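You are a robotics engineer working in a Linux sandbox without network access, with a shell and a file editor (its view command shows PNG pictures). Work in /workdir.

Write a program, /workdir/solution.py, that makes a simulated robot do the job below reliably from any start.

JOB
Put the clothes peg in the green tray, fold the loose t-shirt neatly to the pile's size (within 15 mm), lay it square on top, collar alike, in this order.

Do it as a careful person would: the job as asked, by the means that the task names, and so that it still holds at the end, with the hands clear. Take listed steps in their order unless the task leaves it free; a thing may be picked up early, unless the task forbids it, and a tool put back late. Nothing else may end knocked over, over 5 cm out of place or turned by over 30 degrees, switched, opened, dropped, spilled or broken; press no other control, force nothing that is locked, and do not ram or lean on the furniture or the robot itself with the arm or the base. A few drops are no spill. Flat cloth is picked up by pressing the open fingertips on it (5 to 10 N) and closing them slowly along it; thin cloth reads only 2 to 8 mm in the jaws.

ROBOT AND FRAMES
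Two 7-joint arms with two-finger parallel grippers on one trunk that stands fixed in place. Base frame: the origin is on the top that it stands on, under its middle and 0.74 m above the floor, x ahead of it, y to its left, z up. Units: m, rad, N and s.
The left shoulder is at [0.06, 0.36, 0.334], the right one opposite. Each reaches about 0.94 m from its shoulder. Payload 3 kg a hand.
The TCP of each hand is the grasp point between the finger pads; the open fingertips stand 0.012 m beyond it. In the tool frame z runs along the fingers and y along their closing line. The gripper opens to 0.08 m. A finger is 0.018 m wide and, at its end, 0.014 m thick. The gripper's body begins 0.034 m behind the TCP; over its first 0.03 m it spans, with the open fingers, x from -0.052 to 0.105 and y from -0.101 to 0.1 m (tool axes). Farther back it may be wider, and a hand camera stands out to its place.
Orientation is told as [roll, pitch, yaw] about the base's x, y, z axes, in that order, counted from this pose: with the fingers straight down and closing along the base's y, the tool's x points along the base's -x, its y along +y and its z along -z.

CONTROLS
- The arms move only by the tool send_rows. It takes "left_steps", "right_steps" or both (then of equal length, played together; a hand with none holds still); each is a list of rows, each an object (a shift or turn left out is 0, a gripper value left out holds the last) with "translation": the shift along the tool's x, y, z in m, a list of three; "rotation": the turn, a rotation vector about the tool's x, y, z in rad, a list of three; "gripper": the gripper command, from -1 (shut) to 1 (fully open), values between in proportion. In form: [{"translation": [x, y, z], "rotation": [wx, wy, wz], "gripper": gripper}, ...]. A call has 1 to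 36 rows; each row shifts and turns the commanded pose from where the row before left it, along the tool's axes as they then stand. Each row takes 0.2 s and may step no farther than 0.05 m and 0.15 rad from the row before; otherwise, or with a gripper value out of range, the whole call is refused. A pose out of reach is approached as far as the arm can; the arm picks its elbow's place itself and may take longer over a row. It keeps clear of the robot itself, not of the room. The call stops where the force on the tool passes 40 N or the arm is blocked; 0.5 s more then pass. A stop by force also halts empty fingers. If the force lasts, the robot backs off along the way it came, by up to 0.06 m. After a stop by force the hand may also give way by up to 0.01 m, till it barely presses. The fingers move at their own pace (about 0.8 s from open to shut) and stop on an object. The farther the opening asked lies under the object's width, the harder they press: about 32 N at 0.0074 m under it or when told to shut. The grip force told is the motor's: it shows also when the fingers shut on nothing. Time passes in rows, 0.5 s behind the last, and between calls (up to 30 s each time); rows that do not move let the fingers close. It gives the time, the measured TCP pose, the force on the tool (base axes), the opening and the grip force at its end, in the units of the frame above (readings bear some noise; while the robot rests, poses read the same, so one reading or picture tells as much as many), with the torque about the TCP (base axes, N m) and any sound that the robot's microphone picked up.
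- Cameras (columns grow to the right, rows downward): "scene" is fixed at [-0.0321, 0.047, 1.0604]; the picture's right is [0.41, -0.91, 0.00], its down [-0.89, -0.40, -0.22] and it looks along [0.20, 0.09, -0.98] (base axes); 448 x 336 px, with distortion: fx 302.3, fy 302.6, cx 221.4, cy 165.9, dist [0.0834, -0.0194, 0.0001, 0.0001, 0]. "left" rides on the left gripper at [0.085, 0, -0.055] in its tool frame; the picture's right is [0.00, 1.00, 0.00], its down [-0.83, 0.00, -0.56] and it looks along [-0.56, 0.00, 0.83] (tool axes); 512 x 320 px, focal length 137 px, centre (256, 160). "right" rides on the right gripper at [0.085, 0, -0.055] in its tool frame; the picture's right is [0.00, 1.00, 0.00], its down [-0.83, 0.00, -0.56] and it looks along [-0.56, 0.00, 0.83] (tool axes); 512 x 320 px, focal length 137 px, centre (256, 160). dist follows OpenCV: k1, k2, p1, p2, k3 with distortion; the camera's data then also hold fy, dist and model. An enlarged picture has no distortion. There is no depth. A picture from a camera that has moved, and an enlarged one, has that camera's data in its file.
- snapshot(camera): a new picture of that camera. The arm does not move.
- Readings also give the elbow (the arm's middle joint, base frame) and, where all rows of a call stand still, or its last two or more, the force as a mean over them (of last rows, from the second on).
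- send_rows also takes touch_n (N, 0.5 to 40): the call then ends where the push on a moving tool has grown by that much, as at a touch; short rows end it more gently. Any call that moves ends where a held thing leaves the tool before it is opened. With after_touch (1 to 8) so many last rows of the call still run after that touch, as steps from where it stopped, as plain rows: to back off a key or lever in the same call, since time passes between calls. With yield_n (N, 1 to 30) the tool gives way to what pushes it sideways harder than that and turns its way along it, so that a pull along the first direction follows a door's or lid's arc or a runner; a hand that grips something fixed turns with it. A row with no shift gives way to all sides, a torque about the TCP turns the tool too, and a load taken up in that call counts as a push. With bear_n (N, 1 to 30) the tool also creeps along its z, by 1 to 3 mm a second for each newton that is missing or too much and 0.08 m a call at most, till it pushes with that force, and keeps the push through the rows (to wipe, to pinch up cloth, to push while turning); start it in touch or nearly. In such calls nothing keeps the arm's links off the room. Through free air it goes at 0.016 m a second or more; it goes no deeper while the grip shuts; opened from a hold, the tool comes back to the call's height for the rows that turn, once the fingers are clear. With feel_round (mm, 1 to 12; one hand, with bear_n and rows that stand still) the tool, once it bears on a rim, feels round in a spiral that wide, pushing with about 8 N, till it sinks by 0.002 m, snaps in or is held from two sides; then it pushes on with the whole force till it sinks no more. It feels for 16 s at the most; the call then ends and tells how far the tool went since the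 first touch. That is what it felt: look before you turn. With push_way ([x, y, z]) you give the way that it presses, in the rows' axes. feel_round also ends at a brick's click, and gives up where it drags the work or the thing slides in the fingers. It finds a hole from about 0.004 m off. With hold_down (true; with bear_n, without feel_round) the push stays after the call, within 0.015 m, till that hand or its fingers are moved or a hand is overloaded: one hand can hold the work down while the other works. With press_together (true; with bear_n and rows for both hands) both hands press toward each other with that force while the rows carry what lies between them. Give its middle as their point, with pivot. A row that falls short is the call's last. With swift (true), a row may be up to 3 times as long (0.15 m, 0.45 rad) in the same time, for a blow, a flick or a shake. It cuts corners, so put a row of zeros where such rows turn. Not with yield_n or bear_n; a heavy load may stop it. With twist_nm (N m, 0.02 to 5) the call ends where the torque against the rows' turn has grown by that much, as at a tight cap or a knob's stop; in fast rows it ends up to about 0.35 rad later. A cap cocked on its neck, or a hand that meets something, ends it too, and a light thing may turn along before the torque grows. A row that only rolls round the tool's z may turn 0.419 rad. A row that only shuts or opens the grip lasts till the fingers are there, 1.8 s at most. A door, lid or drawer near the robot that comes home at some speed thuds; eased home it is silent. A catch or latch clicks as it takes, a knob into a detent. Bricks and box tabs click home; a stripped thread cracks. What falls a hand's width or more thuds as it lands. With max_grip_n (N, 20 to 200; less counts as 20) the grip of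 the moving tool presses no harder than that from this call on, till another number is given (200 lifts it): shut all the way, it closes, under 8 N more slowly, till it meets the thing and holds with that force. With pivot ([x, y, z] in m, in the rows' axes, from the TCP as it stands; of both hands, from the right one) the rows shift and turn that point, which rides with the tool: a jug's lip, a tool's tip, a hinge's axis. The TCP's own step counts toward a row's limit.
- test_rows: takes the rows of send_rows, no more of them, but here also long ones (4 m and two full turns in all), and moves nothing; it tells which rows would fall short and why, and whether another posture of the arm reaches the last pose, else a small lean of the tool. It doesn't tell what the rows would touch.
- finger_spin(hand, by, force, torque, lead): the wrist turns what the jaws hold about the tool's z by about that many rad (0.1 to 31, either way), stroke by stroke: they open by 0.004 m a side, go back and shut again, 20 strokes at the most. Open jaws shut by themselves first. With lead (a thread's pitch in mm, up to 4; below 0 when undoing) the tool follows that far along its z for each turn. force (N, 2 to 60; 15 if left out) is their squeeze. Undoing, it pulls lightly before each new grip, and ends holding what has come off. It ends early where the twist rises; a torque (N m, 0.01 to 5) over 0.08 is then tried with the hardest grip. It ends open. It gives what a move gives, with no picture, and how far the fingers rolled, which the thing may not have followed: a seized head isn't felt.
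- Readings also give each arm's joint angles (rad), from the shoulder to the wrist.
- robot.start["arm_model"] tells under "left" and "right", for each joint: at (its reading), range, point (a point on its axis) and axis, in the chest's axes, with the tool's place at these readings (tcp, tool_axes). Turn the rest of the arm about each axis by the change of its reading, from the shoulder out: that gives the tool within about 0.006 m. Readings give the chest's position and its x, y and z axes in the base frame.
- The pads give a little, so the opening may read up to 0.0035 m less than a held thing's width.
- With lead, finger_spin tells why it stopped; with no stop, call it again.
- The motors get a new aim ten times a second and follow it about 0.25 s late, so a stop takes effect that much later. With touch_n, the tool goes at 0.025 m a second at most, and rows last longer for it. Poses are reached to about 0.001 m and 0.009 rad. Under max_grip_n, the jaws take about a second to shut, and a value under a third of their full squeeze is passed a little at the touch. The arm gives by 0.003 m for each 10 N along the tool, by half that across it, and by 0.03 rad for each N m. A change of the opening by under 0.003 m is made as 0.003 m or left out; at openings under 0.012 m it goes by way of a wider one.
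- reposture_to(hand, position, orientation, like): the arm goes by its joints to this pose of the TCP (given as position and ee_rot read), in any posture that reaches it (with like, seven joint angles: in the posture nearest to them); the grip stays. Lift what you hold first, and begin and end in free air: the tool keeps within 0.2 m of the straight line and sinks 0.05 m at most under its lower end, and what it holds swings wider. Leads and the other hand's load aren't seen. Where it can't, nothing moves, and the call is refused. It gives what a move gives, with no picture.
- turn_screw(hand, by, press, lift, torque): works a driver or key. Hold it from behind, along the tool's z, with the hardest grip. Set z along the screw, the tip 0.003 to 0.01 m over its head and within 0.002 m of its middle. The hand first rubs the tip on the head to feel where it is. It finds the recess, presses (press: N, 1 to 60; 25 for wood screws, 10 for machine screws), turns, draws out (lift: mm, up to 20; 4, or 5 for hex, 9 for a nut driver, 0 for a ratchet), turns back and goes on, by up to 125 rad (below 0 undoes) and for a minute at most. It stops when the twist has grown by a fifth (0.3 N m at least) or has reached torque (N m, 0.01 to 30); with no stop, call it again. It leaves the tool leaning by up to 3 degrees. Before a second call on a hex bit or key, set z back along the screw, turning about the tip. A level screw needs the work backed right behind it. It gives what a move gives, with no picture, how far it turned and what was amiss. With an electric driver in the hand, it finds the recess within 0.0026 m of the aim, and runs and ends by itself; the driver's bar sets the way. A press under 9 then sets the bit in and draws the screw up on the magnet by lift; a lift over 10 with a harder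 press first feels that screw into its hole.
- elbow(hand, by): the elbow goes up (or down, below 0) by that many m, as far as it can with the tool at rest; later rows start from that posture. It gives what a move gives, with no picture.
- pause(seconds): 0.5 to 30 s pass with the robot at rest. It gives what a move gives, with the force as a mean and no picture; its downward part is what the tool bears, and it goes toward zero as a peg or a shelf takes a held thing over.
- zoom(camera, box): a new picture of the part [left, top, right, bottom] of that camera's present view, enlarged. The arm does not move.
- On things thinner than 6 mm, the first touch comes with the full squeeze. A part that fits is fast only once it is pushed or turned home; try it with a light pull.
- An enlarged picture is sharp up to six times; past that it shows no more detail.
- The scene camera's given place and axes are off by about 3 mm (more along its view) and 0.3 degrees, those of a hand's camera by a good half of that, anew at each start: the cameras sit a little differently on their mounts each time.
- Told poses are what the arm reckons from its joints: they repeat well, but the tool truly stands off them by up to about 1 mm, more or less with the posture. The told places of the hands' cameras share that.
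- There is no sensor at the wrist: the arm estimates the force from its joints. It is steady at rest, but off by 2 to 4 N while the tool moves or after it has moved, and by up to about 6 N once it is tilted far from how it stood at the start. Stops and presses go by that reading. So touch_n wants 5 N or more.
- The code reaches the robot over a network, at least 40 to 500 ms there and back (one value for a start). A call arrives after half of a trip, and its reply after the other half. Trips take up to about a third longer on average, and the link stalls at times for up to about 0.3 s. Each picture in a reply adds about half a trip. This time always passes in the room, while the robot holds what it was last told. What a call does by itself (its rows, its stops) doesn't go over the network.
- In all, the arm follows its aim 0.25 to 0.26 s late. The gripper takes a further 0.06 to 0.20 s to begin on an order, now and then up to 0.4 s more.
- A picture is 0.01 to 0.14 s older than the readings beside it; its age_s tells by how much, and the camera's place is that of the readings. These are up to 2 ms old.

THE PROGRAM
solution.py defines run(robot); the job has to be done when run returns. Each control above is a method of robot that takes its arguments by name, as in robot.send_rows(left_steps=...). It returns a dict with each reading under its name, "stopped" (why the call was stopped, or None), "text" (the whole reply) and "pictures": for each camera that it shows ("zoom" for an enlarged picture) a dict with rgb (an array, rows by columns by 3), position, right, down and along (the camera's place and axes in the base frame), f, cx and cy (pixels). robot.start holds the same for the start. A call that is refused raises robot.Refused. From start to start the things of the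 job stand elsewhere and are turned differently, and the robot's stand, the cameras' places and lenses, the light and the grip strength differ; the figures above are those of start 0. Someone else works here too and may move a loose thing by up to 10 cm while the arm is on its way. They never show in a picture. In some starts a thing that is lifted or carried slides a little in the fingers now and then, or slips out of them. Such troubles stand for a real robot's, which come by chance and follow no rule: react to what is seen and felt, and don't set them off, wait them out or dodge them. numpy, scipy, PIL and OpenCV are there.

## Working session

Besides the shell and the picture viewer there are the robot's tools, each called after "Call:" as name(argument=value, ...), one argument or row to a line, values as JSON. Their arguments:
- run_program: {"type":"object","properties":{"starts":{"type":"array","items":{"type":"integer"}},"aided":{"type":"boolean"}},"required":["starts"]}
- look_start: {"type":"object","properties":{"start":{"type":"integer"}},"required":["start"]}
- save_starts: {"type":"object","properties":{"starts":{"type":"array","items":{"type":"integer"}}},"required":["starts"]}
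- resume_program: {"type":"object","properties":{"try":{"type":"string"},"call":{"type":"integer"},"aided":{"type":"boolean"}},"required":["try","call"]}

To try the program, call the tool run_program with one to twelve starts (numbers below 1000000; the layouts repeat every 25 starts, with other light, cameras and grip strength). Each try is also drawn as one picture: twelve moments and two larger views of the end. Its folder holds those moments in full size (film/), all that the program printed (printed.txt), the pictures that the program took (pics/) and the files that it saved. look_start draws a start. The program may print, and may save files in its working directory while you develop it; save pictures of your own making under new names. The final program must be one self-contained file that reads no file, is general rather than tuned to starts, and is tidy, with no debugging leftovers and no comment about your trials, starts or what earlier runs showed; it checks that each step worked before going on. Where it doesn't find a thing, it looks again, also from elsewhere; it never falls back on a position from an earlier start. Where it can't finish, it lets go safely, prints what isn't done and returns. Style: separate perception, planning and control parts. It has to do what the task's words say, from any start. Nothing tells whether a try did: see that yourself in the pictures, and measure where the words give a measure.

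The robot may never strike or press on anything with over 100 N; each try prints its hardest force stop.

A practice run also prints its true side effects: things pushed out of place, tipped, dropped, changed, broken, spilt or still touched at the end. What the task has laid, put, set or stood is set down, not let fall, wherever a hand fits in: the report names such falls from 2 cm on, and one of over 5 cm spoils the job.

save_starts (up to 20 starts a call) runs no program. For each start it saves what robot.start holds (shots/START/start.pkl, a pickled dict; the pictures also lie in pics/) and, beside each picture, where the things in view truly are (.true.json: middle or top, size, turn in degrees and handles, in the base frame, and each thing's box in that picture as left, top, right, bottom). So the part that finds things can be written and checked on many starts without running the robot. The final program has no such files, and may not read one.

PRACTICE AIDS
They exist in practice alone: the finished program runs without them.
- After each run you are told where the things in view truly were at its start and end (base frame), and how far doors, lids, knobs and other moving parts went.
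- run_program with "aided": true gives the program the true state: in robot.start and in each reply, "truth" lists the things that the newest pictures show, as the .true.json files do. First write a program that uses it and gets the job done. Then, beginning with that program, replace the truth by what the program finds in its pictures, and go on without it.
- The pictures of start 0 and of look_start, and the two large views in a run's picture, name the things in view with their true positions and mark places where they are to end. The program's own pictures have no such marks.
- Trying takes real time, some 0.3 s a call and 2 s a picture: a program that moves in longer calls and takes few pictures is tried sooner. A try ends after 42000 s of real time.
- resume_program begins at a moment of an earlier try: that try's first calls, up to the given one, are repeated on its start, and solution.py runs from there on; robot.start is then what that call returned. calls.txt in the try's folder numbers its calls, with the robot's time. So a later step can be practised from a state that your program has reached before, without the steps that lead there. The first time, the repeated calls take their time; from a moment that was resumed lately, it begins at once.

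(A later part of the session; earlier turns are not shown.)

```bash
cd /workdir; sed -n 340,680p src/50_plan.py; cat dev/hooks.py
```

```text
def stack_moves(package, pile):
    """Takes the folded shirt by the corners of its fold and draws it up onto the pile, the collar trailing.

    The hands go high enough not to drag the pile along, and so low that the loose ends never hang free."""
    half, end, moves = max(package.width(0.02, 0.05).mean() / 2 - 0.016, 0.07), 0.016 - pile.size[0] / 2, []
    stops = ((0.14, 0.12), (end + 0.07, 0.125), (end + 0.027, 0.074), (end, 0.032))
    for across in (half, -half):
        bars = [bar_in(package.frame, EDGE_INSET + back, across, z) for back, z in ((0.0, 0.0162), (0.02, 0.08))]
        paths = paths_of(bars + [bar_in(pile, along, across, pile.height + z) for along, z in stops])
        for path in paths.values():
            path[-1][3] = LAST_ROLL * math.sin(pile.angle - path[-1][5])
        moves.append(Move(paths, [PINCHING] + [LEANING] * 5, step=0.025, inward=direction(package.frame.angle),
                          thickness=1.3 * BOTH_LAYERS, release=0.03, wipe=-0.02 * direction(pile.angle), twist=0.4))
    return left_hand_left(moves)


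def ideal_shape(frame, half_width=1.0):
    """The outline that a shirt lying in a frame has once it is folded in to a half width."""
    edge = cut(np.r_[SHIRT_EDGE, SHIRT_EDGE[::-1] * [1, -1], SHIRT_EDGE[:1]], [80] * 16)
    return Shape(frame.world(np.clip(edge, (0.0, -half_width), (1.0, half_width))), frame.centre, frame.angle)


def hem_corners(frame, side):
    """The corners of the hem of a shirt lying in a frame, the one on the given side first."""
    return [frame.world([0, sign * BODY_WIDTH / 2]) for sign in (side, -side)]


class Workplace:
    """Frames in which the shirt can be worked on while the pile stands where it does, each with the left hand's side."""

    START, LANDING, WHOLE = slice(5), slice(-6, None), slice(None)

    def __init__(self, planner):
        self.planner, self.room = planner, planner.room

    def rehearsed(self, places, steps_at):
        """The best of some places in which the arms have room for all steps; a step is a choice of moves and a part."""
        options, rated = [(margin, frame, side) for side in (1, -1) for frame, margin in places(self.room, side).best(9)], []
        for margin, frame, side in sorted(options, key=lambda option: -option[0]):
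            least = margin + 0.015
            for moves, part in steps_at(frame, side):
                least = min(least, self.planner.spare_for(moves, part)) if least > -0.03 else least
            rated.append((least, frame, side))
            if sum(option[0] > 0.006 for option in rated) == 2:
                break
        rated.sort(key=lambda option: -min(option[0], 0.006))
        return [option[1:] for option in rated[:3] if option[0] >= min(rated[0][0] - 0.002, 0.005)]

    def folding(self):
        def steps_at(frame, side):
            flat, strip = ideal_shape(frame), ideal_shape(frame, 0.09)
            package = Shape(strip.outline, frame.world([0.19, 0]), frame.angle + math.pi)
            return [(cross_fold_moves(strip, 0.233)[2:], self.WHOLE),
                    ([hem_move(*hem_corners(frame, side), direction(frame.angle), frame, side)], self.LANDING),
                    (stack_moves(package, stacking_place(package, self.room.pile)), self.WHOLE),
                    *[(side_fold_moves(self.room, flat, sign, (sign * 0.09,) * 2), self.WHOLE) for sign in (1, -1)]]

        return self.rehearsed(flat_places, steps_at)

    def swapping(self):
        def steps_at(frame, side):
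            inward = direction(frame.angle)
            return [([hem_move(*hem_corners(frame, -side), inward, *self.folding[0])], self.WHOLE),
                    ([hem_move(*hem_corners(frame, side), inward, frame, side, RUMPLED_LENGTH)], self.LANDING)]

        return self.rehearsed(swap_places, steps_at)

    def spreading(self):
        def steps_at(frame, side):
            grips = {hand: path[0] for hand, path in paths_of([bar_in(frame, 0.2, side * 0.2, PINCH_HEIGHT)]).items()}
            return [([spread_move(grips, SPREAD_SPAN, frame, side)], self.LANDING),
                    ([hem_move(*hem_corners(frame, side), direction(frame.angle), frame, side)], self.START)]

        return self.rehearsed(spread_places, steps_at)

    def hardship(self, grips, frame, side):
        """A rule of thumb for how hard it is to carry a hem from two grips, the left one first, into a frame."""
        turn = bar(*hem_corners(frame, side), 0)[3] - bar(*grips, 0)[3]
        return abs(turn) - 40 * min(self.room.pair_ease(*grips), 0)

    def laying_holds(self, hem, face_up):
        """For each folding place, the grips by which a hem has to be taken for the shirt to land there face down."""
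        return [(hem[::-side if face_up else side], frame, side) for frame, side in self.folding]

    def turning_moves(self, hem, face_up):
        """Moves that put the hem down on its way to a folding place, for the hands to take it anew; the easiest first.

        Each is given with where the hem then lies and whether the face is then up."""
        options = []
        for grab, (frame, side) in itertools.product((1, -1), 2 * (self.swapping + self.spreading)):
            after = hem_corners(frame, 1), face_up == (grab == side)
            legs = self.hardship(hem[::grab], frame, side), min(self.hardship(*hold) for hold in self.laying_holds(*after))
            move = hem_move(*hem[::grab], unit(left_of(hem[1] - hem[0])), frame, side, RUMPLED_LENGTH)
            options.append((max(legs) + 0.5 * legs[1], move, after))
        return {move: after for _, move, after in sorted(options, key=lambda option: option[0])}


def handover_place(room, cloth):
    """A free spot on the table that both hands reach, as a box without size."""
    spots = area_points(WORK_AREA, 0.02)
    margins = [room.ease(hand, spots) - 0.1 for hand in HANDS] + [
        gap - 0.1 for gap in (-room.table.gap(spots), room.fixed_gap(spots), room.pile.gap(spots), 0.03 - cloth.depth(spots))]
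    return Box(spots[np.argmax(np.min(margins, 0))], 0.0, (0, 0))


def peg_moves(planner, peg, place, tries=4000):
    """Takes the peg across and sets it down along a place; no more askew, leaning or off its middle than the room demands."""
    shares = planner.random.uniform(-1, 1, (5, tries)) * (planner.random.random((5, tries)) < 0.7)
    roll, pitch, turn, skew, offset = shares * np.array([0.25, 0.7, 0.6, 0.4, 0.024])[:, None]
    yaw = peg.angle + turn + math.pi * (np.arange(tries) % 2)
    z, paths, worths = 0.0145 + tip_rise(pitch) + 0.03 * np.abs(roll), [], []
    for hand in HANDS:
        sweep = wrap(heading(place.centre - SHOULDER[hand]) - heading(peg.centre - SHOULDER[hand]))
        end = yaw + sweep + wrap(place.angle + skew - yaw - sweep, math.pi) * place.size.any()
        grip, goal = peg.centre + offset[:, None] * direction(yaw - turn), place.centre + offset[:, None] * direction(end)
        stops = ((grip, z, yaw), (grip, 0.13, yaw), (goal, 0.2, end), (goal, z + 0.006, end))
        paths.append(np.stack([poses_of(*stop, pitch, roll) for stop in stops], 1))
        spare = planner.standing_spare({hand: paths[-1][:, [0, 1, 3]]}) + [0, 0.015, 0]
        worths.append(np.minimum(spare.min(-1), 0.02) - np.array([0.007, 0.008, 0.007, 0.005, 0.006]) @ np.abs(shares))
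    return (Move({HANDS[i // tries]: paths[i // tries][i % tries]}, [RIGID, LOW, LOW, (0.1, 0.15, 0.1)], step=0.045,
                 release=0.028, twist=0.0, either_way=False) for i in np.argsort(-np.concatenate(worths)))


# ================================================================ planning: sliding the tray and the pile

MOST_SLANT, MOST_CURVE, FINGER_REACH, PUSH_LEAN = 0.5, 6.0, 0.003, 0.4


def tray_parking_place(room, cloth):
    """If the tray leaves no room to fold the shirt, a place aside to which it can be slid in a straight line; else None."""
    if any(flat_places(room, side, False).least.max() > -0.007 for side in (1, -1)):
        return None
    bare = copy.copy(room)
    bare.tray = moved(room.tray, POST_FOOT - 1)
    needed = [places_for(bare, side, False).best()[0][0].world(covered_by(edge))
              for places_for, edge in ((flat_places, SHIRT_EDGE), (spread_places, SPREAD_EDGE)) for side in (1, -1)]
    spots = area_points(room.table, 0.025)
    ways = np.linspace(room.tray.centre, spots, 16)
    gaps = np.min([bare.fixed_gap(ways), room.pile.gap(ways), -room.table.gap(ways), -cloth.depth(ways)], 0) - 0.08
    ease = np.max([room.ease(hand, ways).min(0) for hand in HANDS], 0)
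    possible = (gaps.min(0) >= np.minimum(gaps[0], 0)) & (ease > 0)
    aside = dist(spots[:, None], np.vstack([*needed, area_points(room.pile)])).min(1)
    worth = np.minimum(aside, 0.18) - 0.05 * dist(spots, room.tray.centre)
    return moved(room.tray, spots[possible][worth[possible].argmax()]) if possible.any() else None


def tray_moves(tray, goal):
    """Slides the tray with the open fingertips on its floor, one on each side of the peg."""
    ends = [pose(tray.centre, 0.013, tray.angle), pose(goal.centre, 0.013, tray.angle + wrap(goal.angle - tray.angle, math.pi))]
    return [Move({hand: np.linspace(*ends, 4)}, [RIGID] * 4, twist=0.0) for hand in HANDS]


def arc_places(starts, ends, count):
    """Even steps of a slide round one fixed centre from one place (x, y, angle) to another: centres and angles."""
    starts, change, shares = starts[..., None, :], (ends - starts)[..., None, :], np.linspace(0, 1, count)
    shift, turn = change[..., :2], change[..., 2]
    chord = dist(shift, 0) * shares * np.sinc(shares * turn / (2 * math.pi)) / np.sinc(turn / (2 * math.pi))
    way = direction(heading(shift) + (shares - 1) * turn / 2)
    return starts[..., :2] + chord[..., None] * way, starts[..., 2] + shares * turn


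def pile_gap(room, centres, angles, cloth):
    """Room (m) round the pile at many places; cloth is the outline of the loose shirt."""
    outlines = [cut(thing.corners()[[0, 1, 2, 3, 0]], [5] * 4) for thing in (room.tray, *room.others)]
    points = np.vstack([*SHOULDER.values(), POST_FOOT, *outlines, cloth[::1 + len(cloth) // 40]])
    radii, way = np.r_[BASE_RADIUS, BASE_RADIUS, POST_RADIUS, np.zeros(len(points) - 3)], direction(angles)
    over = [np.abs(axis @ points.T - (axis * centres).sum(-1, keepdims=True)) - size / 2
            for axis, size in zip((way, left_of(way)), room.pile.size)]
    gaps = np.hypot(*np.maximum(over, 0)) + np.minimum(np.maximum(*over), 0) - radii
    return np.minimum(gaps.min(-1), -room.table.gap(centres) - 0.085)


def parking_place(room, cloth):
    """Where the pile leaves enough room to spread and fold the shirt, as near its home as can be."""
    home, scores = room.pile_home, []
    spots = area_points(Box(home.centre, room.table.angle, (0.599, 0.279)), 0.02)
    in_reach = np.max([room.ease(hand, spots) for hand in HANDS], 0) > 0.02
    spots = np.vstack([room.pile.centre, spots[in_reach & (pile_gap(room, spots, home.angle, cloth) > 0.015)]])
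    for places_for, edge in ((flat_places, SHIRT_EDGE), (spread_places, SPREAD_EDGE)):
        by_side = []
        for places in (places_for(room, side, False) for side in (1, -1)):
            places.keep(np.argsort(-places.least)[:200])
            cover = np.stack([places.at(*point) for point in covered_by(edge)], 1)
            by_side.append([np.minimum(places.least, moved(home, s).gap(cover).min(1) - 0.012).max() for s in spots])
        scores.append(np.max(by_side, 0))
    effort = 0.02 * dist(spots, home.centre) + 0.004 * (dist(spots, room.pile.centre) > 0)
    return moved(home, spots[np.argmax(np.minimum(scores, 0.03).T @ [1, 0.5] - effort)])


def stacking_place(package, pile):
    """The pile in line before the fold of the folded shirt."""
    return moved(pile, package.at(-0.04 - pile.size[0] / 2, 0), package.frame.angle)


class Sliding:
    """Finds a way of few strokes by which one hand at a time slides the pile to a goal, past the other things."""

    def __init__(self, planner, goal, tolerance, cloth=np.empty((0, 2))):
        self.planner, self.room, self.goal, self.cloth = planner, planner.room, goal, cloth
        self.tolerance = np.array(tolerance)[[0, 0, 1]]
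        ends, random = np.array([self.place(goal), self.place(self.room.pile)]), np.random.default_rng(0)
        places = ends[0] + random.random((3000, 1)) ** 1.5 * (ends[1] - ends[0]) + random.normal(0, (0.08, 0.08, 0.35), (3000, 3))
        misses = np.array([m for m in itertools.product((0, -0.4, 0.4, -0.8, 0.8), repeat=3) if math.hypot(*m[:2]) < 0.85])
        free = places[pile_gap(self.room, places[:, :2], places[:, 2], cloth) > 0][:450]
        self.places = np.vstack([ends[0] + misses * self.tolerance, free])
        self.at_end = np.r_[misses ** 2 @ [3, 3, 2], np.full(len(free), np.inf)]
        self.costs = np.array([self.stroke_costs(start) for start in self.places])

    def place(self, pile):
        return np.r_[pile.centre, self.goal.angle + wrap(pile.angle - self.goal.angle)]

    def miss(self):
        """How far the pile is from the goal, as a share of what is allowed."""
        off = (self.place(self.room.pile) - self.place(self.goal)) / self.tolerance
        return max(dist(off[:2], 0), abs(off[2]))

    def stroke_costs(self, start):
        """The effort and risk of a stroke from one place to each of the others."""
        costs, possible = np.full(len(self.places), np.inf), self.possible(start, self.places)
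        ends = self.places[possible]
        gaps = pile_gap(self.room, *arc_places(start, ends, 7), self.cloth)
        gap = gaps[:, 1:].min(1) - np.minimum(gaps[:, 0], 0)
        poses = self.hand_poses(start, ends)
        wrists = poses[..., :2] + 0.2 * poses[..., 4:5] * direction(poses[..., 5])
        ease = np.max([np.minimum(self.room.ease(hand, wrists), dist(wrists, SHOULDER[hand]) - self.NEAREST).min(1)
                       for hand in HANDS], 0)
        risk = 80 * np.maximum(0.02 - np.minimum(gap, ease + 0.01), 0) + self.risk(start, ends)
        costs[possible] = np.where((gap > -0.005) & (ease > -0.03), 1 + 3 * dist(ends[:, :2], start[:2]) + risk, np.inf)
        return costs

    def moves_in_reach(self, start, end):
        return (move for move in self.moves(start, end) if self.planner.standing_spare(move.paths).min() > -0.003)

    def way(self, first_costs):
        """The places on the best way from the pile to the goal, by their numbers."""
        to_go = self.at_end
        for _ in range(7):
            to_go = np.minimum(self.at_end, (self.costs + to_go).min(1))
        if np.isinf(first_costs + to_go).all():
            raise NoRoom("there is no way for the pile")
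        stops = [np.argmin(first_costs + to_go)]
        while to_go[stops[-1]] < self.at_end[stops[-1]]:
            stops.append(np.argmin(self.costs[stops[-1]] + to_go))
        return stops

    def next_stroke(self):
        """Where the next stroke takes the pile, the hand's route and the idle arm's posture."""
< truncated lines 252-285 >
...= centres + np.linspace(-0.1, 0.02, 4)[:, None] * shift + np.linspace(0, 0.003, 4)[:, None] * unit(shift)
        return poses_of(touch, PILE_HEIGHT + 0.008, 1.3 * (angles - angles.mean(-1, keepdims=True)))

    def moves(self, start, end):
        path = self.hand_poses(start, end)
        middle = path[:, :2].mean(0)
        hands = sorted(HANDS, key=lambda hand: abs(dist(middle, SHOULDER[hand]) - 0.5))
        return [Move({hand: path + [0, 0, 0, 0, lean, heading(middle - SHOULDER[hand])]}, [RIGID] * 4, twist=0.5,
                     either_way=False) for lean in (0.0, 0.3, 0.5, 0.7) for hand in hands]


class Pushing(Sliding):
    """Strokes with the open fingers against a side of the pile; the hand leans back to clear what lies on it."""

    NEAREST = 0.275

    def pushed_side(self, start, ends):
        """The side that is pushed: its heading from the pile's, its depth, half its width, and how far to the left of its
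        middle the push has to act. Then how near the stroke comes to what friction allows, 1 being the most."""
        shift, turn = ends[..., :2] - start[:2], ends[..., 2] - start[2]
        own = wrap(heading(shift) - start[2] - turn / 2)
        quarter = np.round(own / (math.pi / 2)).astype(int)
        depth, half = self.room.pile.size[[quarter % 2, 1 - quarter % 2]] / 2
        slant, curve = own - quarter * math.pi / 2, turn / np.maximum(dist(shift, 0), 1e-6)
        offset = -depth * (0.7 * np.tan(slant) + 0.9 * depth * curve)
        strain = np.abs([slant / MOST_SLANT, curve / MOST_CURVE, offset / (half - 0.04)]).max(0)
        return quarter * math.pi / 2, depth, half, offset, strain

    def possible(self, start, ends):
        strain = self.pushed_side(start, ends)[-1]
        return (dist(ends[:, :2], start[:2]) < 0.3) & (np.abs(ends[:, 2] - start[2]) < 1.0) & (strain < 1)

    def risk(self, start, ends):
        finger_gap = self.room.fixed_gap(self.hand_poses(start, ends)[..., :2]).min(-1)
        shortness = np.maximum(1 - dist(ends[:, :2], start[:2]) / 0.09, 0)
        return 2.5 * self.pushed_side(start, ends)[-1] ** 4 + 1.5 * shortness + np.where(finger_gap > 0.055, 0, np.inf)

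    def hand_poses(self, start, ends):
        side, depth, half, offset, _ = (np.asarray(value)[..., None] for value in self.pushed_side(start, ends))
        centres, angles = arc_places(start, ends, 5)
        steps, back = [0, 0, 1, 2, 3, 4, 4], depth + FINGER_REACH + np.array([0.04, 0, 0, 0, 0, 0, 0.025])
        way, offset = direction(angles[..., steps] + side), np.clip(offset, 0.065 - half, half - 0.065)
        touch = centres[..., steps, :] - back[..., None] * way + offset[..., None] * left_of(way)
        return poses_of(touch, 0.0205, angles[..., steps] + side + math.pi, PUSH_LEAN)

    def moves(self, start, end):
        return [Move({hand: self.hand_poses(start, end)}, [(0.0, 0.05, 0.0)] * 7, twist=0.0, either_way=False)
                for hand in sorted(HANDS, key=lambda hand: dist(SHOULDER[hand], end[:2]))]


# ---- dev hooks
import os, sys, time, pickle, traceback, copy
CAP=125; LOG=open('log.txt','w'); CALLS=open('calllog.txt','w'); T0=time.time(); STATE={'n':0,'truth':None,'looks':[]}
np.set_printoptions(precision=3,suppress=True,linewidth=200)
def startno(): return int(os.getcwd().split('start')[-1].split('_')[0])
def log(*a):
    for f in (LOG,CALLS): print(f"[{STATE['n']} {(time.time()-T0)/60:.0f}m]",*a,file=f,flush=True)
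def truth_of(r,name):
    return [t for t in (r.get('truth') or []) if isinstance(t,dict) and t.get('name')==name]
class LogRobot:
    def __init__(s,r): s.r=r; s.start=r.start; s.Refused=r.Refused; s.t=time.process_time()
    def __getattr__(s,name):
        def call(**k):
            if time.time()-T0>60*CAP: raise TimeoutError
            t=time.time(); cpu=time.process_time()-s.t
            try: r=getattr(s.r,name)(**k)
            except s.r.Refused as e:
                log(f'{name} REFUSED {str(e)[:200]}'); s.t=time.process_time(); raise
            STATE['n']+=1; s.t=time.process_time(); n=len(k.get('left_steps') or k.get('right_steps') or [])
            w=lambda *a:print(*a,file=CALLS,flush=True)
            w(f'#{STATE["n"]} {name} {k.get("hand") or k.get("camera") or n} cpu {cpu:.1f} real {time.time()-t:.1f}s t={r.get("time_s")}')
            if r.get('stopped') and 'as was asked' not in r['stopped']: log('STOPPED',name,r['stopped'])
            if 'left_position' in r:
                for h in HANDS:
                    if h==k.get('hand') or h+'_steps' in k: w(f'    {h} p={r.get(h+"_position")} rot={r.get(h+"_ee_rot")} F={r.get(h+"_force")} w={r.get(h+"_gripper_width")} g={r.get(h+"_grasp_force")} J={r[h+"_joint angles"]}')
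            extra=[l for l in r['text'].split('\n') if l and not l.startswith(('left_','right_','time_s','chest','left joints','right joints','taken','stops so far')) and 'times; it has' not in l]
            if extra: w('    TEXT',' | '.join(extra)[:400])
            if len(truth_of(r,'folded orange t-shirt'))==2: STATE['both']=sorted(truth_of(r,'folded orange t-shirt'),key=lambda c:c['centre'][2])
            for c in sorted(truth_of(r,'folded orange t-shirt'),key=lambda c:c['centre'][2])[-1:]:
                if c['centre'][2]>0.02: STATE['tp']=c
            for c in truth_of(r,'orange t-shirt')[:1]:
                STATE['truth']=c
                if name=='zoom': w('    TRUTH',c)
            return r
        return call
def brief(x):
    if isinstance(x,Box): return f'Box({x.centre},{math.degrees(x.angle):.0f},{x.size})'
    if isinstance(x,Cloth): return f'Cloth({x.centre},area {x.size:.3f},print {x.shows_print},whole {x.whole})'
    if isinstance(x,Shape): return f'Shape({brief(x.frame)})'
    if isinstance(x,np.ndarray) and x.size>8: return ''
    if isinstance(x,Corner): return f'Corner({x.point},{x.angle:.1f})'
    if isinstance(x,(list,tuple)): return '('+','.join(map(brief,x[:4]))+')'
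    if isinstance(x,dict) or callable(x) or isinstance(x,(Job,Hands,Room)) or hasattr(x,'__next__'): return ''
    if isinstance(x,Move): return 'Move'
    return f'{x:.3f}' if isinstance(x,float) else str(x)
def traced(f,enter=True):
    def g(*a,**k):
        if enter: log('>',f.__name__,*map(brief,a))
        try: r=f(*a,**k)
        except Trouble as e: log('!',f.__name__,e); raise
        if r is not None or not enter: log('<',f.__name__,brief(r))
        return r
    return g
for _n in 'carry_peg drag_pile hang_and_spread spread_by lay_by_hem fold_and_stack take_off_pile return_pile'.split(): setattr(Job,_n,traced(getattr(Job,_n)))
_sp=Job.see_pile
def see_pile(s,e):
    r=_sp(s,e); b=STATE.get('both')
    if b: log('shear',((np.array(b[1]['centre'][:2])-b[0]['centre'][:2])@turn_2d(s.room.pile.angle)*1000).round(),round(wrap(b[1]['yaw']-b[0]['yaw'],90)),'miss',round(dist(r.centre,e.centre)*1000),round(math.degrees(wrap(s.room.pile.angle-e.angle))))
    return r
Job.see_pile=see_pile
for _n in 'see_pile peg_is_in_tray peg_in lay_flat'.split(): setattr(Job,_n,traced(getattr(Job,_n),False))
_way=Sliding.way; _ns=Sliding.next_stroke
def _w(s,*a): r=_way(s,*a); STATE['way']=r; STATE['ways']+=1; return r
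def _nxt(s):
    STATE['ways']=0; t=time.process_time()
    try: r=_ns(s)
    except NoRoom: log('NO WAY',STATE['ways'],s.place(s.room.pile),s.place(s.goal)); raise
    log('way',STATE['ways'],'%.1fs'%(time.process_time()-t),list(r[1]),(s.places[STATE['way']]*[1000,1000,57.3]).round().astype(int).tolist()); return r
Sliding.way=_w; Sliding.next_stroke=_nxt
Hands.set_down=traced(Hands.set_down); Workplace.rehearsed=traced(Workplace.rehearsed,False)
for _n in 'parking_place strip_fault package_fault stack_fault'.split(): globals()[_n]=traced(globals()[_n],False)
_find_cloth=find_cloth
def find_cloth(picture,spot,room,z=0.004):
    c=_find_cloth(picture,spot,room,z); job=STATE['job']
    STATE['looks'].append(dict(n=STATE['n'],spot=spot,z=z,truth=STATE['truth'],boxes={k:vars(getattr(room,k)).copy() for k in ('table','pile','pile_home','tray')},others=[vars(b) for b in room.others],work_spot=job.work_spot,stage=sys._getframe(2).f_code.co_name))
    pickle.dump(STATE['looks'],open('looks.pkl','wb')); log('cloth',brief(c),'hem',c and brief(c.hem()))
    return c
_flat=lies_flat
def lies_flat(s,t):
    r=_flat(s,t); log('flat?',r,brief(s),'neck',np.array(s.neck()),'sides',np.array([[sd*s.edge(sd,*p).mean() for p in ((0.03,0.1),(0.1,0.2),(0.27,0.34))] for sd in (1,-1)]).ravel()); return r
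_route=ArmPlanner.route; _choose=ArmPlanner.choose
def why(s,joints,route):
    sp=s.rehearse(joints,{h:cut(p[None],steps_needed(route.values(),0.07,0.35)) for h,p in route.items()})[0]
    names=['wall','foot','pole','obase','base','low','under','limit']
    for t,n in zip(s.room.things(),['pile','tray']+['sign']*9): names+=[n]*(1+(t.height>0.08))
    names=[h[0]+'.'+n for h in [h for h in joints if h not in route]+list(route) if h in route for n in names+['reach']]+['arms']
    at=np.cumsum(steps_needed(route.values(),0.07,0.35))
    return ' '.join(f'{names[i]}@{np.searchsorted(at,sp[:,i].argmin())+1}/{len(at)}:{sp[:,i].min():.3f}' for i in np.argsort(sp.min(0))[:2] if sp[:,i].min()<0.008)
def _r(s,joints,*a,**k):
    r=_route(s,joints,*a,**k); STATE.setdefault('sp',[]).append(round(r[1],3))
    if r[1]<0.008: print('    route',sys._getframe(1).f_code.co_name,why(s,joints,r[0]),file=CALLS)
    return r
def _c(s,*a,**k):
    STATE['sp']=[]
    try: r=_choose(s,*a,**k)
    except Trouble: log('choose FAILED',STATE['sp']); raise
    log('choose',STATE['sp'][-6:],len(STATE['sp']),{h:(p[1,:2].round(3).tolist(),p[-2,:2].round(3).tolist()) for h,p in r[1].items()}); return r
ArmPlanner.route=_r; ArmPlanner.choose=_c
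_shut=Hands.shut
def _s(s,hands,*a):
    r=_shut(s,hands,*a); log('shut',{h:f'{s.opening(h)*1e4:.0f}/{s.force(h)[2]:.0f}N' for h in hands}); return r
Hands.shut=_s
def restore(job,path,n):
    L=[l for l in pickle.load(open(path+'/looks.pkl','rb')) if l['n']<=n][-1]; b={k:Box(**v) for k,v in L['boxes'].items()}
    room=job.planner.room=Room(b['table'],b['pile_home'],b['tray'],[Box(**v) for v in L['others']]); room.pile=b['pile']
    job.work_spot=L['work_spot']; job.shirt_spot=L['spot']; STATE['n']=n; STATE['looks'].append(L)
def run(robot):
    if 'arm_model' not in robot.start: robot.start['arm_model']=pickle.load(open(f'/workdir/shots/{startno()%25}/start.pkl','rb'))['arm_model']
    robot=LogRobot(robot); job=STATE['job']=Job(robot)
    try: experiment(job)
    except (Trouble,robot.Refused) as e: log('GAVE UP',e); print('Not done',job.undone,e)
    except Exception: log(traceback.format_exc()); print('CRASH'); return
    job.finish(); log('END')
def experiment(job): job.do()
_move=Hands.move
def _m(s,paths,slack,**k):
    try: return _move(s,paths,slack,**k)
    except NoRoom:
        P={h:np.array([s.pose(h),*p]) for h,p in paths.items()}; c=steps_needed(P.values(),0.07,0.35)
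        sp=s.planner.rehearse(s.joints(),{h:cut(p[None],c) for h,p in P.items()})[0]; log('NOROOM',sp.min(0),sp.argmin(0),P); raise
Hands.move=_m
_transit=ArmPlanner.transit
def _t(s,joints,goals,barred,least):
    r=_transit(s,joints,goals,barred,least)
    if r is None:
        log('TRANSIT',least,{h:s.arms[h].pose_at(q) for h,q in joints.items()},{h:s.arms[h].pose_at(q) for h,q in goals.items()},len(barred)); pickle.dump((joints,goals),open('transit.pkl','wb'))
    return r
ArmPlanner.transit=_t
_go=Hands.go_to
def _g(s,goals):
    STATE.setdefault('gos',[]).append((s.joints(),goals)); pickle.dump(STATE['gos'],open('gos.pkl','wb')); return _go(s,goals)
Hands.go_to=_g
_rp=Hands.reposture
def _p(s,hand,posture):
    j=s.joints(); sp=s.planner.swing_spare(j,hand,posture) if s.planner.room else None; r=_rp(s,hand,posture)
    if not r: log('REPOSTURE failed',hand,np.array(sp),j['left'],j['right'],posture)
    return r
Hands.reposture=_p
def measure(shape,tag):
    n=shape.neck(); mm=lambda a:(np.array(a)*1000).round().astype(int)
    log(tag,brief(shape),'neck',mm(n),'ends',mm(shape.end(-1,-0.07,0.07)[::2]),mm(shape.end(1,-0.07,0.07)[::2]),'edges',mm(shape.edge(1,0.02,n[0]-0.04)),mm(shape.edge(-1,0.02,n[0]-0.04)))
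    t=STATE['truth']
    if t: log('  truth',mm(shape.frame.local(np.array(t['own_corners']+[t['neck']])[:,:2])).tolist(),'rect',mm(shape.frame.local(np.array(t['corners'])[:,:2])).tolist(),t['top_z'],t['lies_open'])
def on_pile(job,pile):
    pic=job.hands.look(pile.centre,0.18); t=STATE['truth']; mm=lambda a:(np.array(a)*1000).round().astype(int)
    if t: log('  final',mm(pile.local(np.array(t['own_corners']+[t['neck']])[:,:2])).tolist(),'rect',mm(pile.local(np.array(t['corners'])[:,:2])).tolist(),t['top_z'],t['lies_open'])
_see=Job.fold
def _ss(s,*a):
    r=_see(s,*a)
    try: measure(r,'shape')
    except Exception as e: log('measure',e)
    return r
Job.fold=_ss
_sf=stack_fault
def true_pile(pile):
    c=STATE.get('tp')
    return Box(c['centre'][:2],pile.angle+wrap(math.radians(c['yaw'])-pile.angle,math.pi/2),(0.229,0.189),0.042) if c else pile
def tr(pile,tag=''):
    if not STATE['truth']: return
    t=STATE['truth']; mm=lambda a:(np.array(a)*1000).round().astype(int).tolist(); loc=lambda P:mm(np.c_[pile.local(np.array(P)[:,:2]),np.array(P)[:,2]])
    log('  truth',tag,'bodies',[(mm(pile.local(c['centre'][:2])),round(math.degrees(wrap(math.radians(c['yaw'])-pile.angle,math.pi/2)),1)) for c in STATE.get('both',[])],'pts',loc(t['own_corners']+[t['neck']]),t['top_z'],t['lies_open'])
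def stack_fault(pic,pile):
    tr(pile)
    t=STATE['truth']; tp=true_pile(pile); mm=lambda a:(np.array(a)*1000).round().astype(int); STATE['looks'].append({**STATE['looks'][-1],'n':STATE['n'],'truth':t,'stage':'stack','spot':pile.centre,'z':0.056,'true_pile':vars(tp).copy(),'boxes':{**STATE['looks'][-1]['boxes'],'pile':vars(pile).copy()}}); pickle.dump(STATE['looks'],open('looks.pkl','wb'))
    if t: log('  final',mm(tp.local(np.array(t['own_corners']+[t['neck']])[:,:2])).tolist(),'z',mm(t['neck'][2]),'rect',mm(tp.local(np.array(t['corners'])[:,:2])).tolist(),t['top_z'],t['lies_open'],'pile err',mm(tp.local(pile.centre)),round(math.degrees(pile.angle-tp.angle),1))
    return _sf(pic,pile)
def peek(job,hand,spot,offset,z,yaw,r=0.08):
    p=pose(np.array(spot)+offset,z,yaw); job.hands.rise(); job.hands.go_to({OTHER[hand]:job.planner.park(OTHER[hand],np.array(spot)),hand:job.planner.arms[hand].posture(p)})
    return job.hands.picture(hand,np.array(spot),r)
def use_true_room(job):
    sys.path.insert(0,'/workdir/dev'); from truthroom import truth_room
    r=truth_room(startno()); a=heading(r['along'])
    table=Box(r['along']*(r['s0']+r['s1'])/2+r['back']*(r['front_t']+r['back_t']+0.015)/2,a,(r['s1']-r['s0'],r['back_t']+0.015-r['front_t']))
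    job.planner.room=Room(table,Box(r['pile']['centre'][:2],math.radians(r['pile']['yaw']+90),(0.229,0.189),0.042),Box(r['tray']['centre'][:2],math.radians(r['tray']['yaw']),(0.13,0.10),0.028),[Box(r['sign'],a,(0.21,0.117),0.134)])
    job.work_spot=job.shirt_spot=np.array(r['heap']['centre'][:2])
```

```bash
cd /workdir; ls runs | tail -60 | tr '\n' ' '; cat dev/ed.py; cat src/20_see.py
```

```text
052_start52 052_start53 052_start54 052_start56 052_start57 052_start58 052_start59 052_start60 052_start62 052_start63 052_start65 053_start59 054_start59 055_start59 056_start59 057_start59 058_start59 059_start59 060_start100 060_start101 060_start102 060_start103 060_start104 060_start105 060_start106 060_start107 060_start108 060_start109 060_start110 060_start111 061_start102 061_start105 061_start107 061_start109 061_start110 061_start111 062_start112 062_start113 062_start114 062_start115 062_start116 062_start117 062_start118 062_start119 062_start120 062_start121 062_start123 062_start124 063_start225 063_start226 063_start229 063_start230 063_start233 063_start240 063_start242 063_start243 063_start244 063_start246 063_start248 063_start249 def sub(p,*pairs):
    p='/workdir/'+p; s=open(p).read()
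    for a,b in zip(pairs[::2],pairs[1::2]):
        assert s.count(a)==1,(p,a,s.count(a)); s=s.replace(a,b)
    open(p,'w').write(s)
def between(p,a,b,new):
    p='/workdir/'+p; s=open(p).read(); assert s.count(a)==1,(a,s.count(a)); i=s.index(a); j=s.index(b,i+1) if b else len(s)
    open(p,'w').write(s[:i]+new+s[j:])


# ================================================================ perception: pictures

CLOTH_WARMTH = 0.25
WORK_AREA = Box((0.25, 0.0), 0.0, (0.5, 0.7))


def project(picture, points):
    """Columns and rows at which points show in a picture, and whether they do."""
    ray = points - np.asarray(picture["position"])
    depth = np.maximum(ray @ picture["along"], 1e-6)
    x, y = ray @ picture["right"] / depth, ray @ picture["down"] / depth
    valid = np.ones(x.shape, bool)
    if picture.get("dist") is not None:
        k1, k2, p1, p2, k3 = picture["dist"]
        r2 = x * x + y * y
        valid, radial = r2 < 2, 1 + r2 * (k1 + r2 * (k2 + r2 * k3))
        x, y = x * radial + 2 * p1 * x * y + p2 * (r2 + 2 * x * x), y * radial + p1 * (r2 + 2 * y * y) + 2 * p2 * x * y
    column, row = picture["cx"] + picture["f"] * x, picture["cy"] + picture.get("fy", picture["f"]) * y
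    rows, columns = picture["rgb"].shape[:2]
    valid &= (column > 1) & (column < columns - 2) & (row > 1) & (row < rows - 2)
    return np.where(valid, column, -9).astype("f4"), np.where(valid, row, -9).astype("f4"), valid


def window(picture, spot, radius):
    """The part of a picture that shows a round area of the table, as left, top, right and bottom; or None."""
    rim = spot + radius * direction(np.linspace(0, 2 * math.pi, 60))[:, None] * np.linspace(0, 1, 12)[:, None]
    columns, rows, valid = project(picture, np.insert(rim, 2, 0.0, axis=-1))
    if valid.sum() < 100:
        return None
    return [int(columns[valid].min()), int(rows[valid].min()), int(columns[valid].max()) + 1, int(rows[valid].max()) + 1]


def disc(radius):
    return cv2.getStructuringElement(cv2.MORPH_ELLIPSE, (2 * round(radius) + 1,) * 2)


class TopView:
    """A picture redrawn as seen from straight above, true to scale at one height, with the table's colour as white."""

    def __init__(self, picture, area, z=0.0, step=0.002):
        self.area, self.step = area, step
        self.local = np.stack(np.meshgrid(*[np.arange(-s / 2, s / 2, step) for s in area.size], indexing="ij"), -1)
        self.points = area.world(self.local)
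        columns, rows, self.seen = project(picture, np.insert(self.points, 2, z, axis=-1))
        rgb = cv2.remap(np.asarray(picture["rgb"], "f4"), columns, rows, cv2.INTER_LINEAR) + 4
        pale = self.seen & (rgb.min(-1) > 0.55 * rgb.max(-1)) & (rgb.max(-1) > 70)
        near = pale & (WORK_AREA.gap(self.points) < 0.1)
        sample = near if near.sum() > 200 else pale
        self.tint = rgb / (np.median(rgb[sample], 0) if sample.any() else 180)
        red, green, blue = np.moveaxis(self.tint, -1, 0)
        self.brightness = self.tint.mean(-1)
        self.warmth = np.where(self.seen, (red - blue) / (red + blue), 0)
        self.greenness = np.where(self.seen, (green - np.maximum(red, blue)) / (green + red), 0)

    def opened(self, mask, radius):
        return cv2.morphologyEx(mask.astype("u1"), cv2.MORPH_OPEN, disc(radius / self.step)) > 0

    def closed(self, mask, radius):
        return cv2.morphologyEx(mask.astype("u1"), cv2.MORPH_CLOSE, disc(radius / self.step)) > 0

    def grown(self, mask, radius):
        return cv2.dilate(mask.astype("u1"), disc(radius / self.step)) > 0

    def blobs(self, mask, least_area):
        """The connected parts of a mask with their holes filled, the largest first."""
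        labels, count = ndimage.label(ndimage.binary_fill_holes(mask))
        areas = np.bincount(labels.ravel(), minlength=count + 1) * self.step ** 2
        return [labels == i for i in np.argsort(-areas) if i and areas[i] >= least_area]

    def outline(self, mask):
        contours = cv2.findContours(mask.astype("u1"), cv2.RETR_EXTERNAL, cv2.CHAIN_APPROX_NONE)[0]
        columns, rows = max(contours, key=len)[:, 0].T
        return self.points[rows, columns]


def box_around(points, angle=None, height=0.0):
    """The smallest box round points, with the long side first unless the heading of its first axis is given."""
    if angle is None:
        _, size, degrees = cv2.minAreaRect(np.asarray(points, "f4"))
        angle = math.radians(degrees + (90 if size[1] > size[0] else 0))
    local = points @ turn_2d(angle)
    low, high = local.min(0), local.max(0)
    return Box(turn_2d(angle) @ (low + high) / 2, angle, high - low, height)


def long_axis(points):
    return float(heading(np.linalg.eigh(np.cov(points.T))[1][:, 1]))


# ================================================================ perception: the table and the things on it

PEG_SIZE, PEG_HEIGHT, TRAY_HEIGHT, PILE_HEIGHT, UNKNOWN_HEIGHT = (0.074, 0.011), 0.017, 0.028, 0.042, 0.15


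class Survey:
    """Many pictures laid over each other on the plane of the table."""

    def __init__(self, pictures):
        self.views = [TopView(picture, Box((0.3, 0.0), 0.0, (1.9, 2.3)), 0.0, 0.005) for picture in pictures]
        self.grid, self.points = self.views[0], self.views[0].points
        for view, picture in zip(self.views, pictures):
            view.seen &= dist(view.points, picture["position"][:2]) < 2.4 * picture["position"][2]
        self.count = sum(view.seen.astype(int) for view in self.views)

    def share(self, test):
        """For each point, the share of the pictures showing it in which it passes a test."""
        return sum((test(view) & view.seen).astype(int) for view in self.views) / np.maximum(self.count, 1)

    def table(self):
        """The box whose sides lie on long, straight steps from bright to dark. It holds the robot's feet."""
        slope = 0
        for view in self.views:
            level = ndimage.gaussian_filter(np.log(view.brightness), 1.0)
            steps = np.stack(np.gradient(level), -1) * ~view.grown(~view.seen, 0.025)[..., None]
            slope = slope + steps / np.maximum(np.linalg.norm(steps, axis=-1, keepdims=True), 0.03)
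        slope = slope / np.sqrt(np.maximum(self.count, 1))[..., None]
        strong = np.linalg.norm(slope, axis=-1) > 0.3
        points, slope, feet = self.points[strong], slope[strong], np.array([POST_FOOT, *SHOULDER.values()])

        def edge(angle, keep=True, beyond=0.04):
            out = direction(angle)
            inwards = np.clip(-slope @ out, 0, None) * (np.abs(slope @ left_of(out)) < 0.4 * np.abs(slope @ out)) * keep
            votes, at = np.histogram(points @ out, np.arange((feet @ out).max() + beyond, 1.6, 0.002), weights=inwards)
            votes = ndimage.gaussian_filter1d(votes, 2.0)
            return votes.max(), at[votes.argmax()] + 0.001

        angles, within = np.radians(np.arange(0, 90, 0.5)), [True] * 4
        for _ in range(3):
            around = lambda angle: [edge(angle + i * math.pi / 2, within[i - 1] & within[i - 3]) for i in range(4)]
            angle = max(angles, key=lambda angle: sum(votes for votes, _ in around(angle)))
            reach = np.array([at for _, at in around(angle)])
            within = [points @ direction(angle + i * math.pi / 2) < reach[i] for i in range(4)]
            angles = angle + np.radians(np.linspace(-0.6, 0.6, 9))
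        return Box(turn_2d(angle) @ (reach[:2] - reach[2:]) / 2, angle, reach[:2] + reach[2:])

    def tray_spot(self, table):
        green = (self.share(lambda view: view.greenness > 0.1) > 0.5) & (table.gap(self.points) < 0)
        blobs = self.grid.blobs(self.grid.opened(green, 0.02), 0.004)
        return self.points[blobs[0]].mean(0) if blobs else None

    def cloth_spots(self, table):
        """The middles of the two broadest patches of cloth."""
        cloth = (self.share(lambda view: view.warmth > CLOTH_WARMTH) >= 0.5) & (table.gap(self.points) < 0.02)
        depth = ndimage.distance_transform_edt(ndimage.binary_fill_holes(cloth)) * self.grid.step
        spots = []
        while len(spots) < 2 and depth.max() > 0.04:
            spots.append(self.points[np.unravel_index(depth.argmax(), depth.shape)])
            depth[dist(self.points, spots[-1]) < 0.15] = 0
        return spots

    def other_things(self, table, known):
        """Boxes round whatever else stands on the table, told by marks that show there from every side."""
        free = table.gap(self.points) < -0.015
        for box in known:
            free &= box.gap(self.points) > 0.035
        for foot in (POST_FOOT, *SHOULDER.values()):
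            free &= dist(self.points, foot) > 0.17

        def marked(view):
            detail = np.abs(view.tint - ndimage.gaussian_filter(view.tint, (2, 2, 0))).max(-1)
            return view.closed((detail > 0.1) & free, 0.035)

        things = self.grid.opened((self.share(marked) > 0.7) & (self.count > 1), 0.02)
        blobs = [self.grid.grown(blob, 0.01) for blob in self.grid.blobs(things, 0.004)]
        return [box_around(self.points[blob], table.angle, UNKNOWN_HEIGHT) for blob in blobs]


def around(spot, size, angle=0.0):
    return Box(spot, angle, (size, size))


def nearest_blob(view, blobs, spot):
    return min(blobs, key=lambda blob: dist(view.points[blob].mean(0), spot), default=None)


def find_tray(picture, spot):
    view = TopView(picture, around(spot, 0.4), TRAY_HEIGHT)
    blob = nearest_blob(view, view.blobs(view.opened(view.closed(view.greenness > 0.06, 0.008), 0.006), 0.007), spot)
    if blob is None or (view.grown(blob, 0.004) & ~view.seen).any():
        return None
    return box_around(view.points[blob], height=TRAY_HEIGHT)


def find_pile(picture, spot, height=PILE_HEIGHT):
    """The box round a folded shirt, its first axis toward the collar, and the share of the box that the shirt fills."""
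    view = TopView(picture, around(spot, 0.5), height - PILE_HEIGHT / 2, 0.001)
    cloth = ndimage.binary_fill_holes(view.warmth > CLOTH_WARMTH)
    depth = ndimage.distance_transform_edt(cloth) * view.step
    core = nearest_blob(view, view.blobs(depth > 0.055, 1e-4), spot)
    if core is None:
        return None, 0.0
    blob = cloth & (ndimage.distance_transform_edt(~core) * view.step < 0.09)
    blob = view.blobs(view.opened(blob, 0.008), 0)[0]
    if (view.grown(blob, 0.003) & ~view.seen).any():
        return None, 0.0
    points = view.points[blob]
    box = box_around(points, height=height)
    for _ in range(2):
        along, across = box.local(view.outline(blob)).T
        sides = [(np.abs(along) < 0.35 * box.size[0]) & (sign * across > 0) for sign in (1, -1)]
        slope = np.mean([np.polyfit(along[side], across[side], 1)[0] for side in sides])
        box = box_around(points, box.angle + slope, height)
    along = box.local(points)[:, 0]
    if along[np.abs(along) > box.size[0] / 2 - 0.02].mean() > 0:
        box.angle = wrap(box.angle + math.pi)
    return box, len(points) * view.step ** 2 / box.size.prod()


def find_peg(picture, area, allowed, z=0.0):
    """The peg as a tan bar in an area, among the points allowed; None if there is no such bar."""
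    view = TopView(picture, area, z + 0.8 * PEG_HEIGHT)
    cloth = view.grown(sum(view.blobs(view.warmth > CLOTH_WARMTH + 0.13, 0.002), ~view.seen), 0.006)
    tan = np.clip(view.warmth, 0, 0.25) * (view.brightness > 0.3) * (view.greenness < 0.03)
    free, offsets = (~cloth).astype("f4"), np.stack(np.mgrid[-25:26, -25:26], -1) * view.step
    mean = lambda kernel: (cv2.filter2D(tan.astype("f4") * free, -1, kernel.astype("f4"))
                           / np.maximum(cv2.filter2D(free, -1, kernel.astype("f4")), 0.6 * kernel.sum()))
    angles, scores = np.radians(np.arange(0, 180, 7.5)), []
    for angle in angles:
        along, across = np.moveaxis(offsets @ turn_2d(angle), -1, 0)
        inside = [mean((np.abs(across) < 0.004) & (np.abs(along - at) < 0.015)) for at in (-0.015, 0.015)]
        beside = [mean((np.abs(across - at) < 0.004) & (np.abs(along) < 0.03)) for at in (-0.017, 0.017)]
        scores.append(np.minimum(*inside) - np.maximum(*beside))
    scores = np.array(scores) * (view.seen & ~cloth & allowed(view.points))
    turn, *at = np.unravel_index(scores.argmax(), scores.shape)
    if scores.max() < 0.11:
        return None
    rough = Box(view.points[tuple(at)], area.angle + angles[turn], (PEG_SIZE[0] + 0.03, PEG_SIZE[1] + 0.012))
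    points = view.points[(rough.gap(view.points) < 0) & ~cloth & (tan > tan[tuple(at)] - 0.5 * scores.max())]
    return Box(points.mean(0), long_axis(points), PEG_SIZE, PEG_HEIGHT) if len(points) > 40 else None
```

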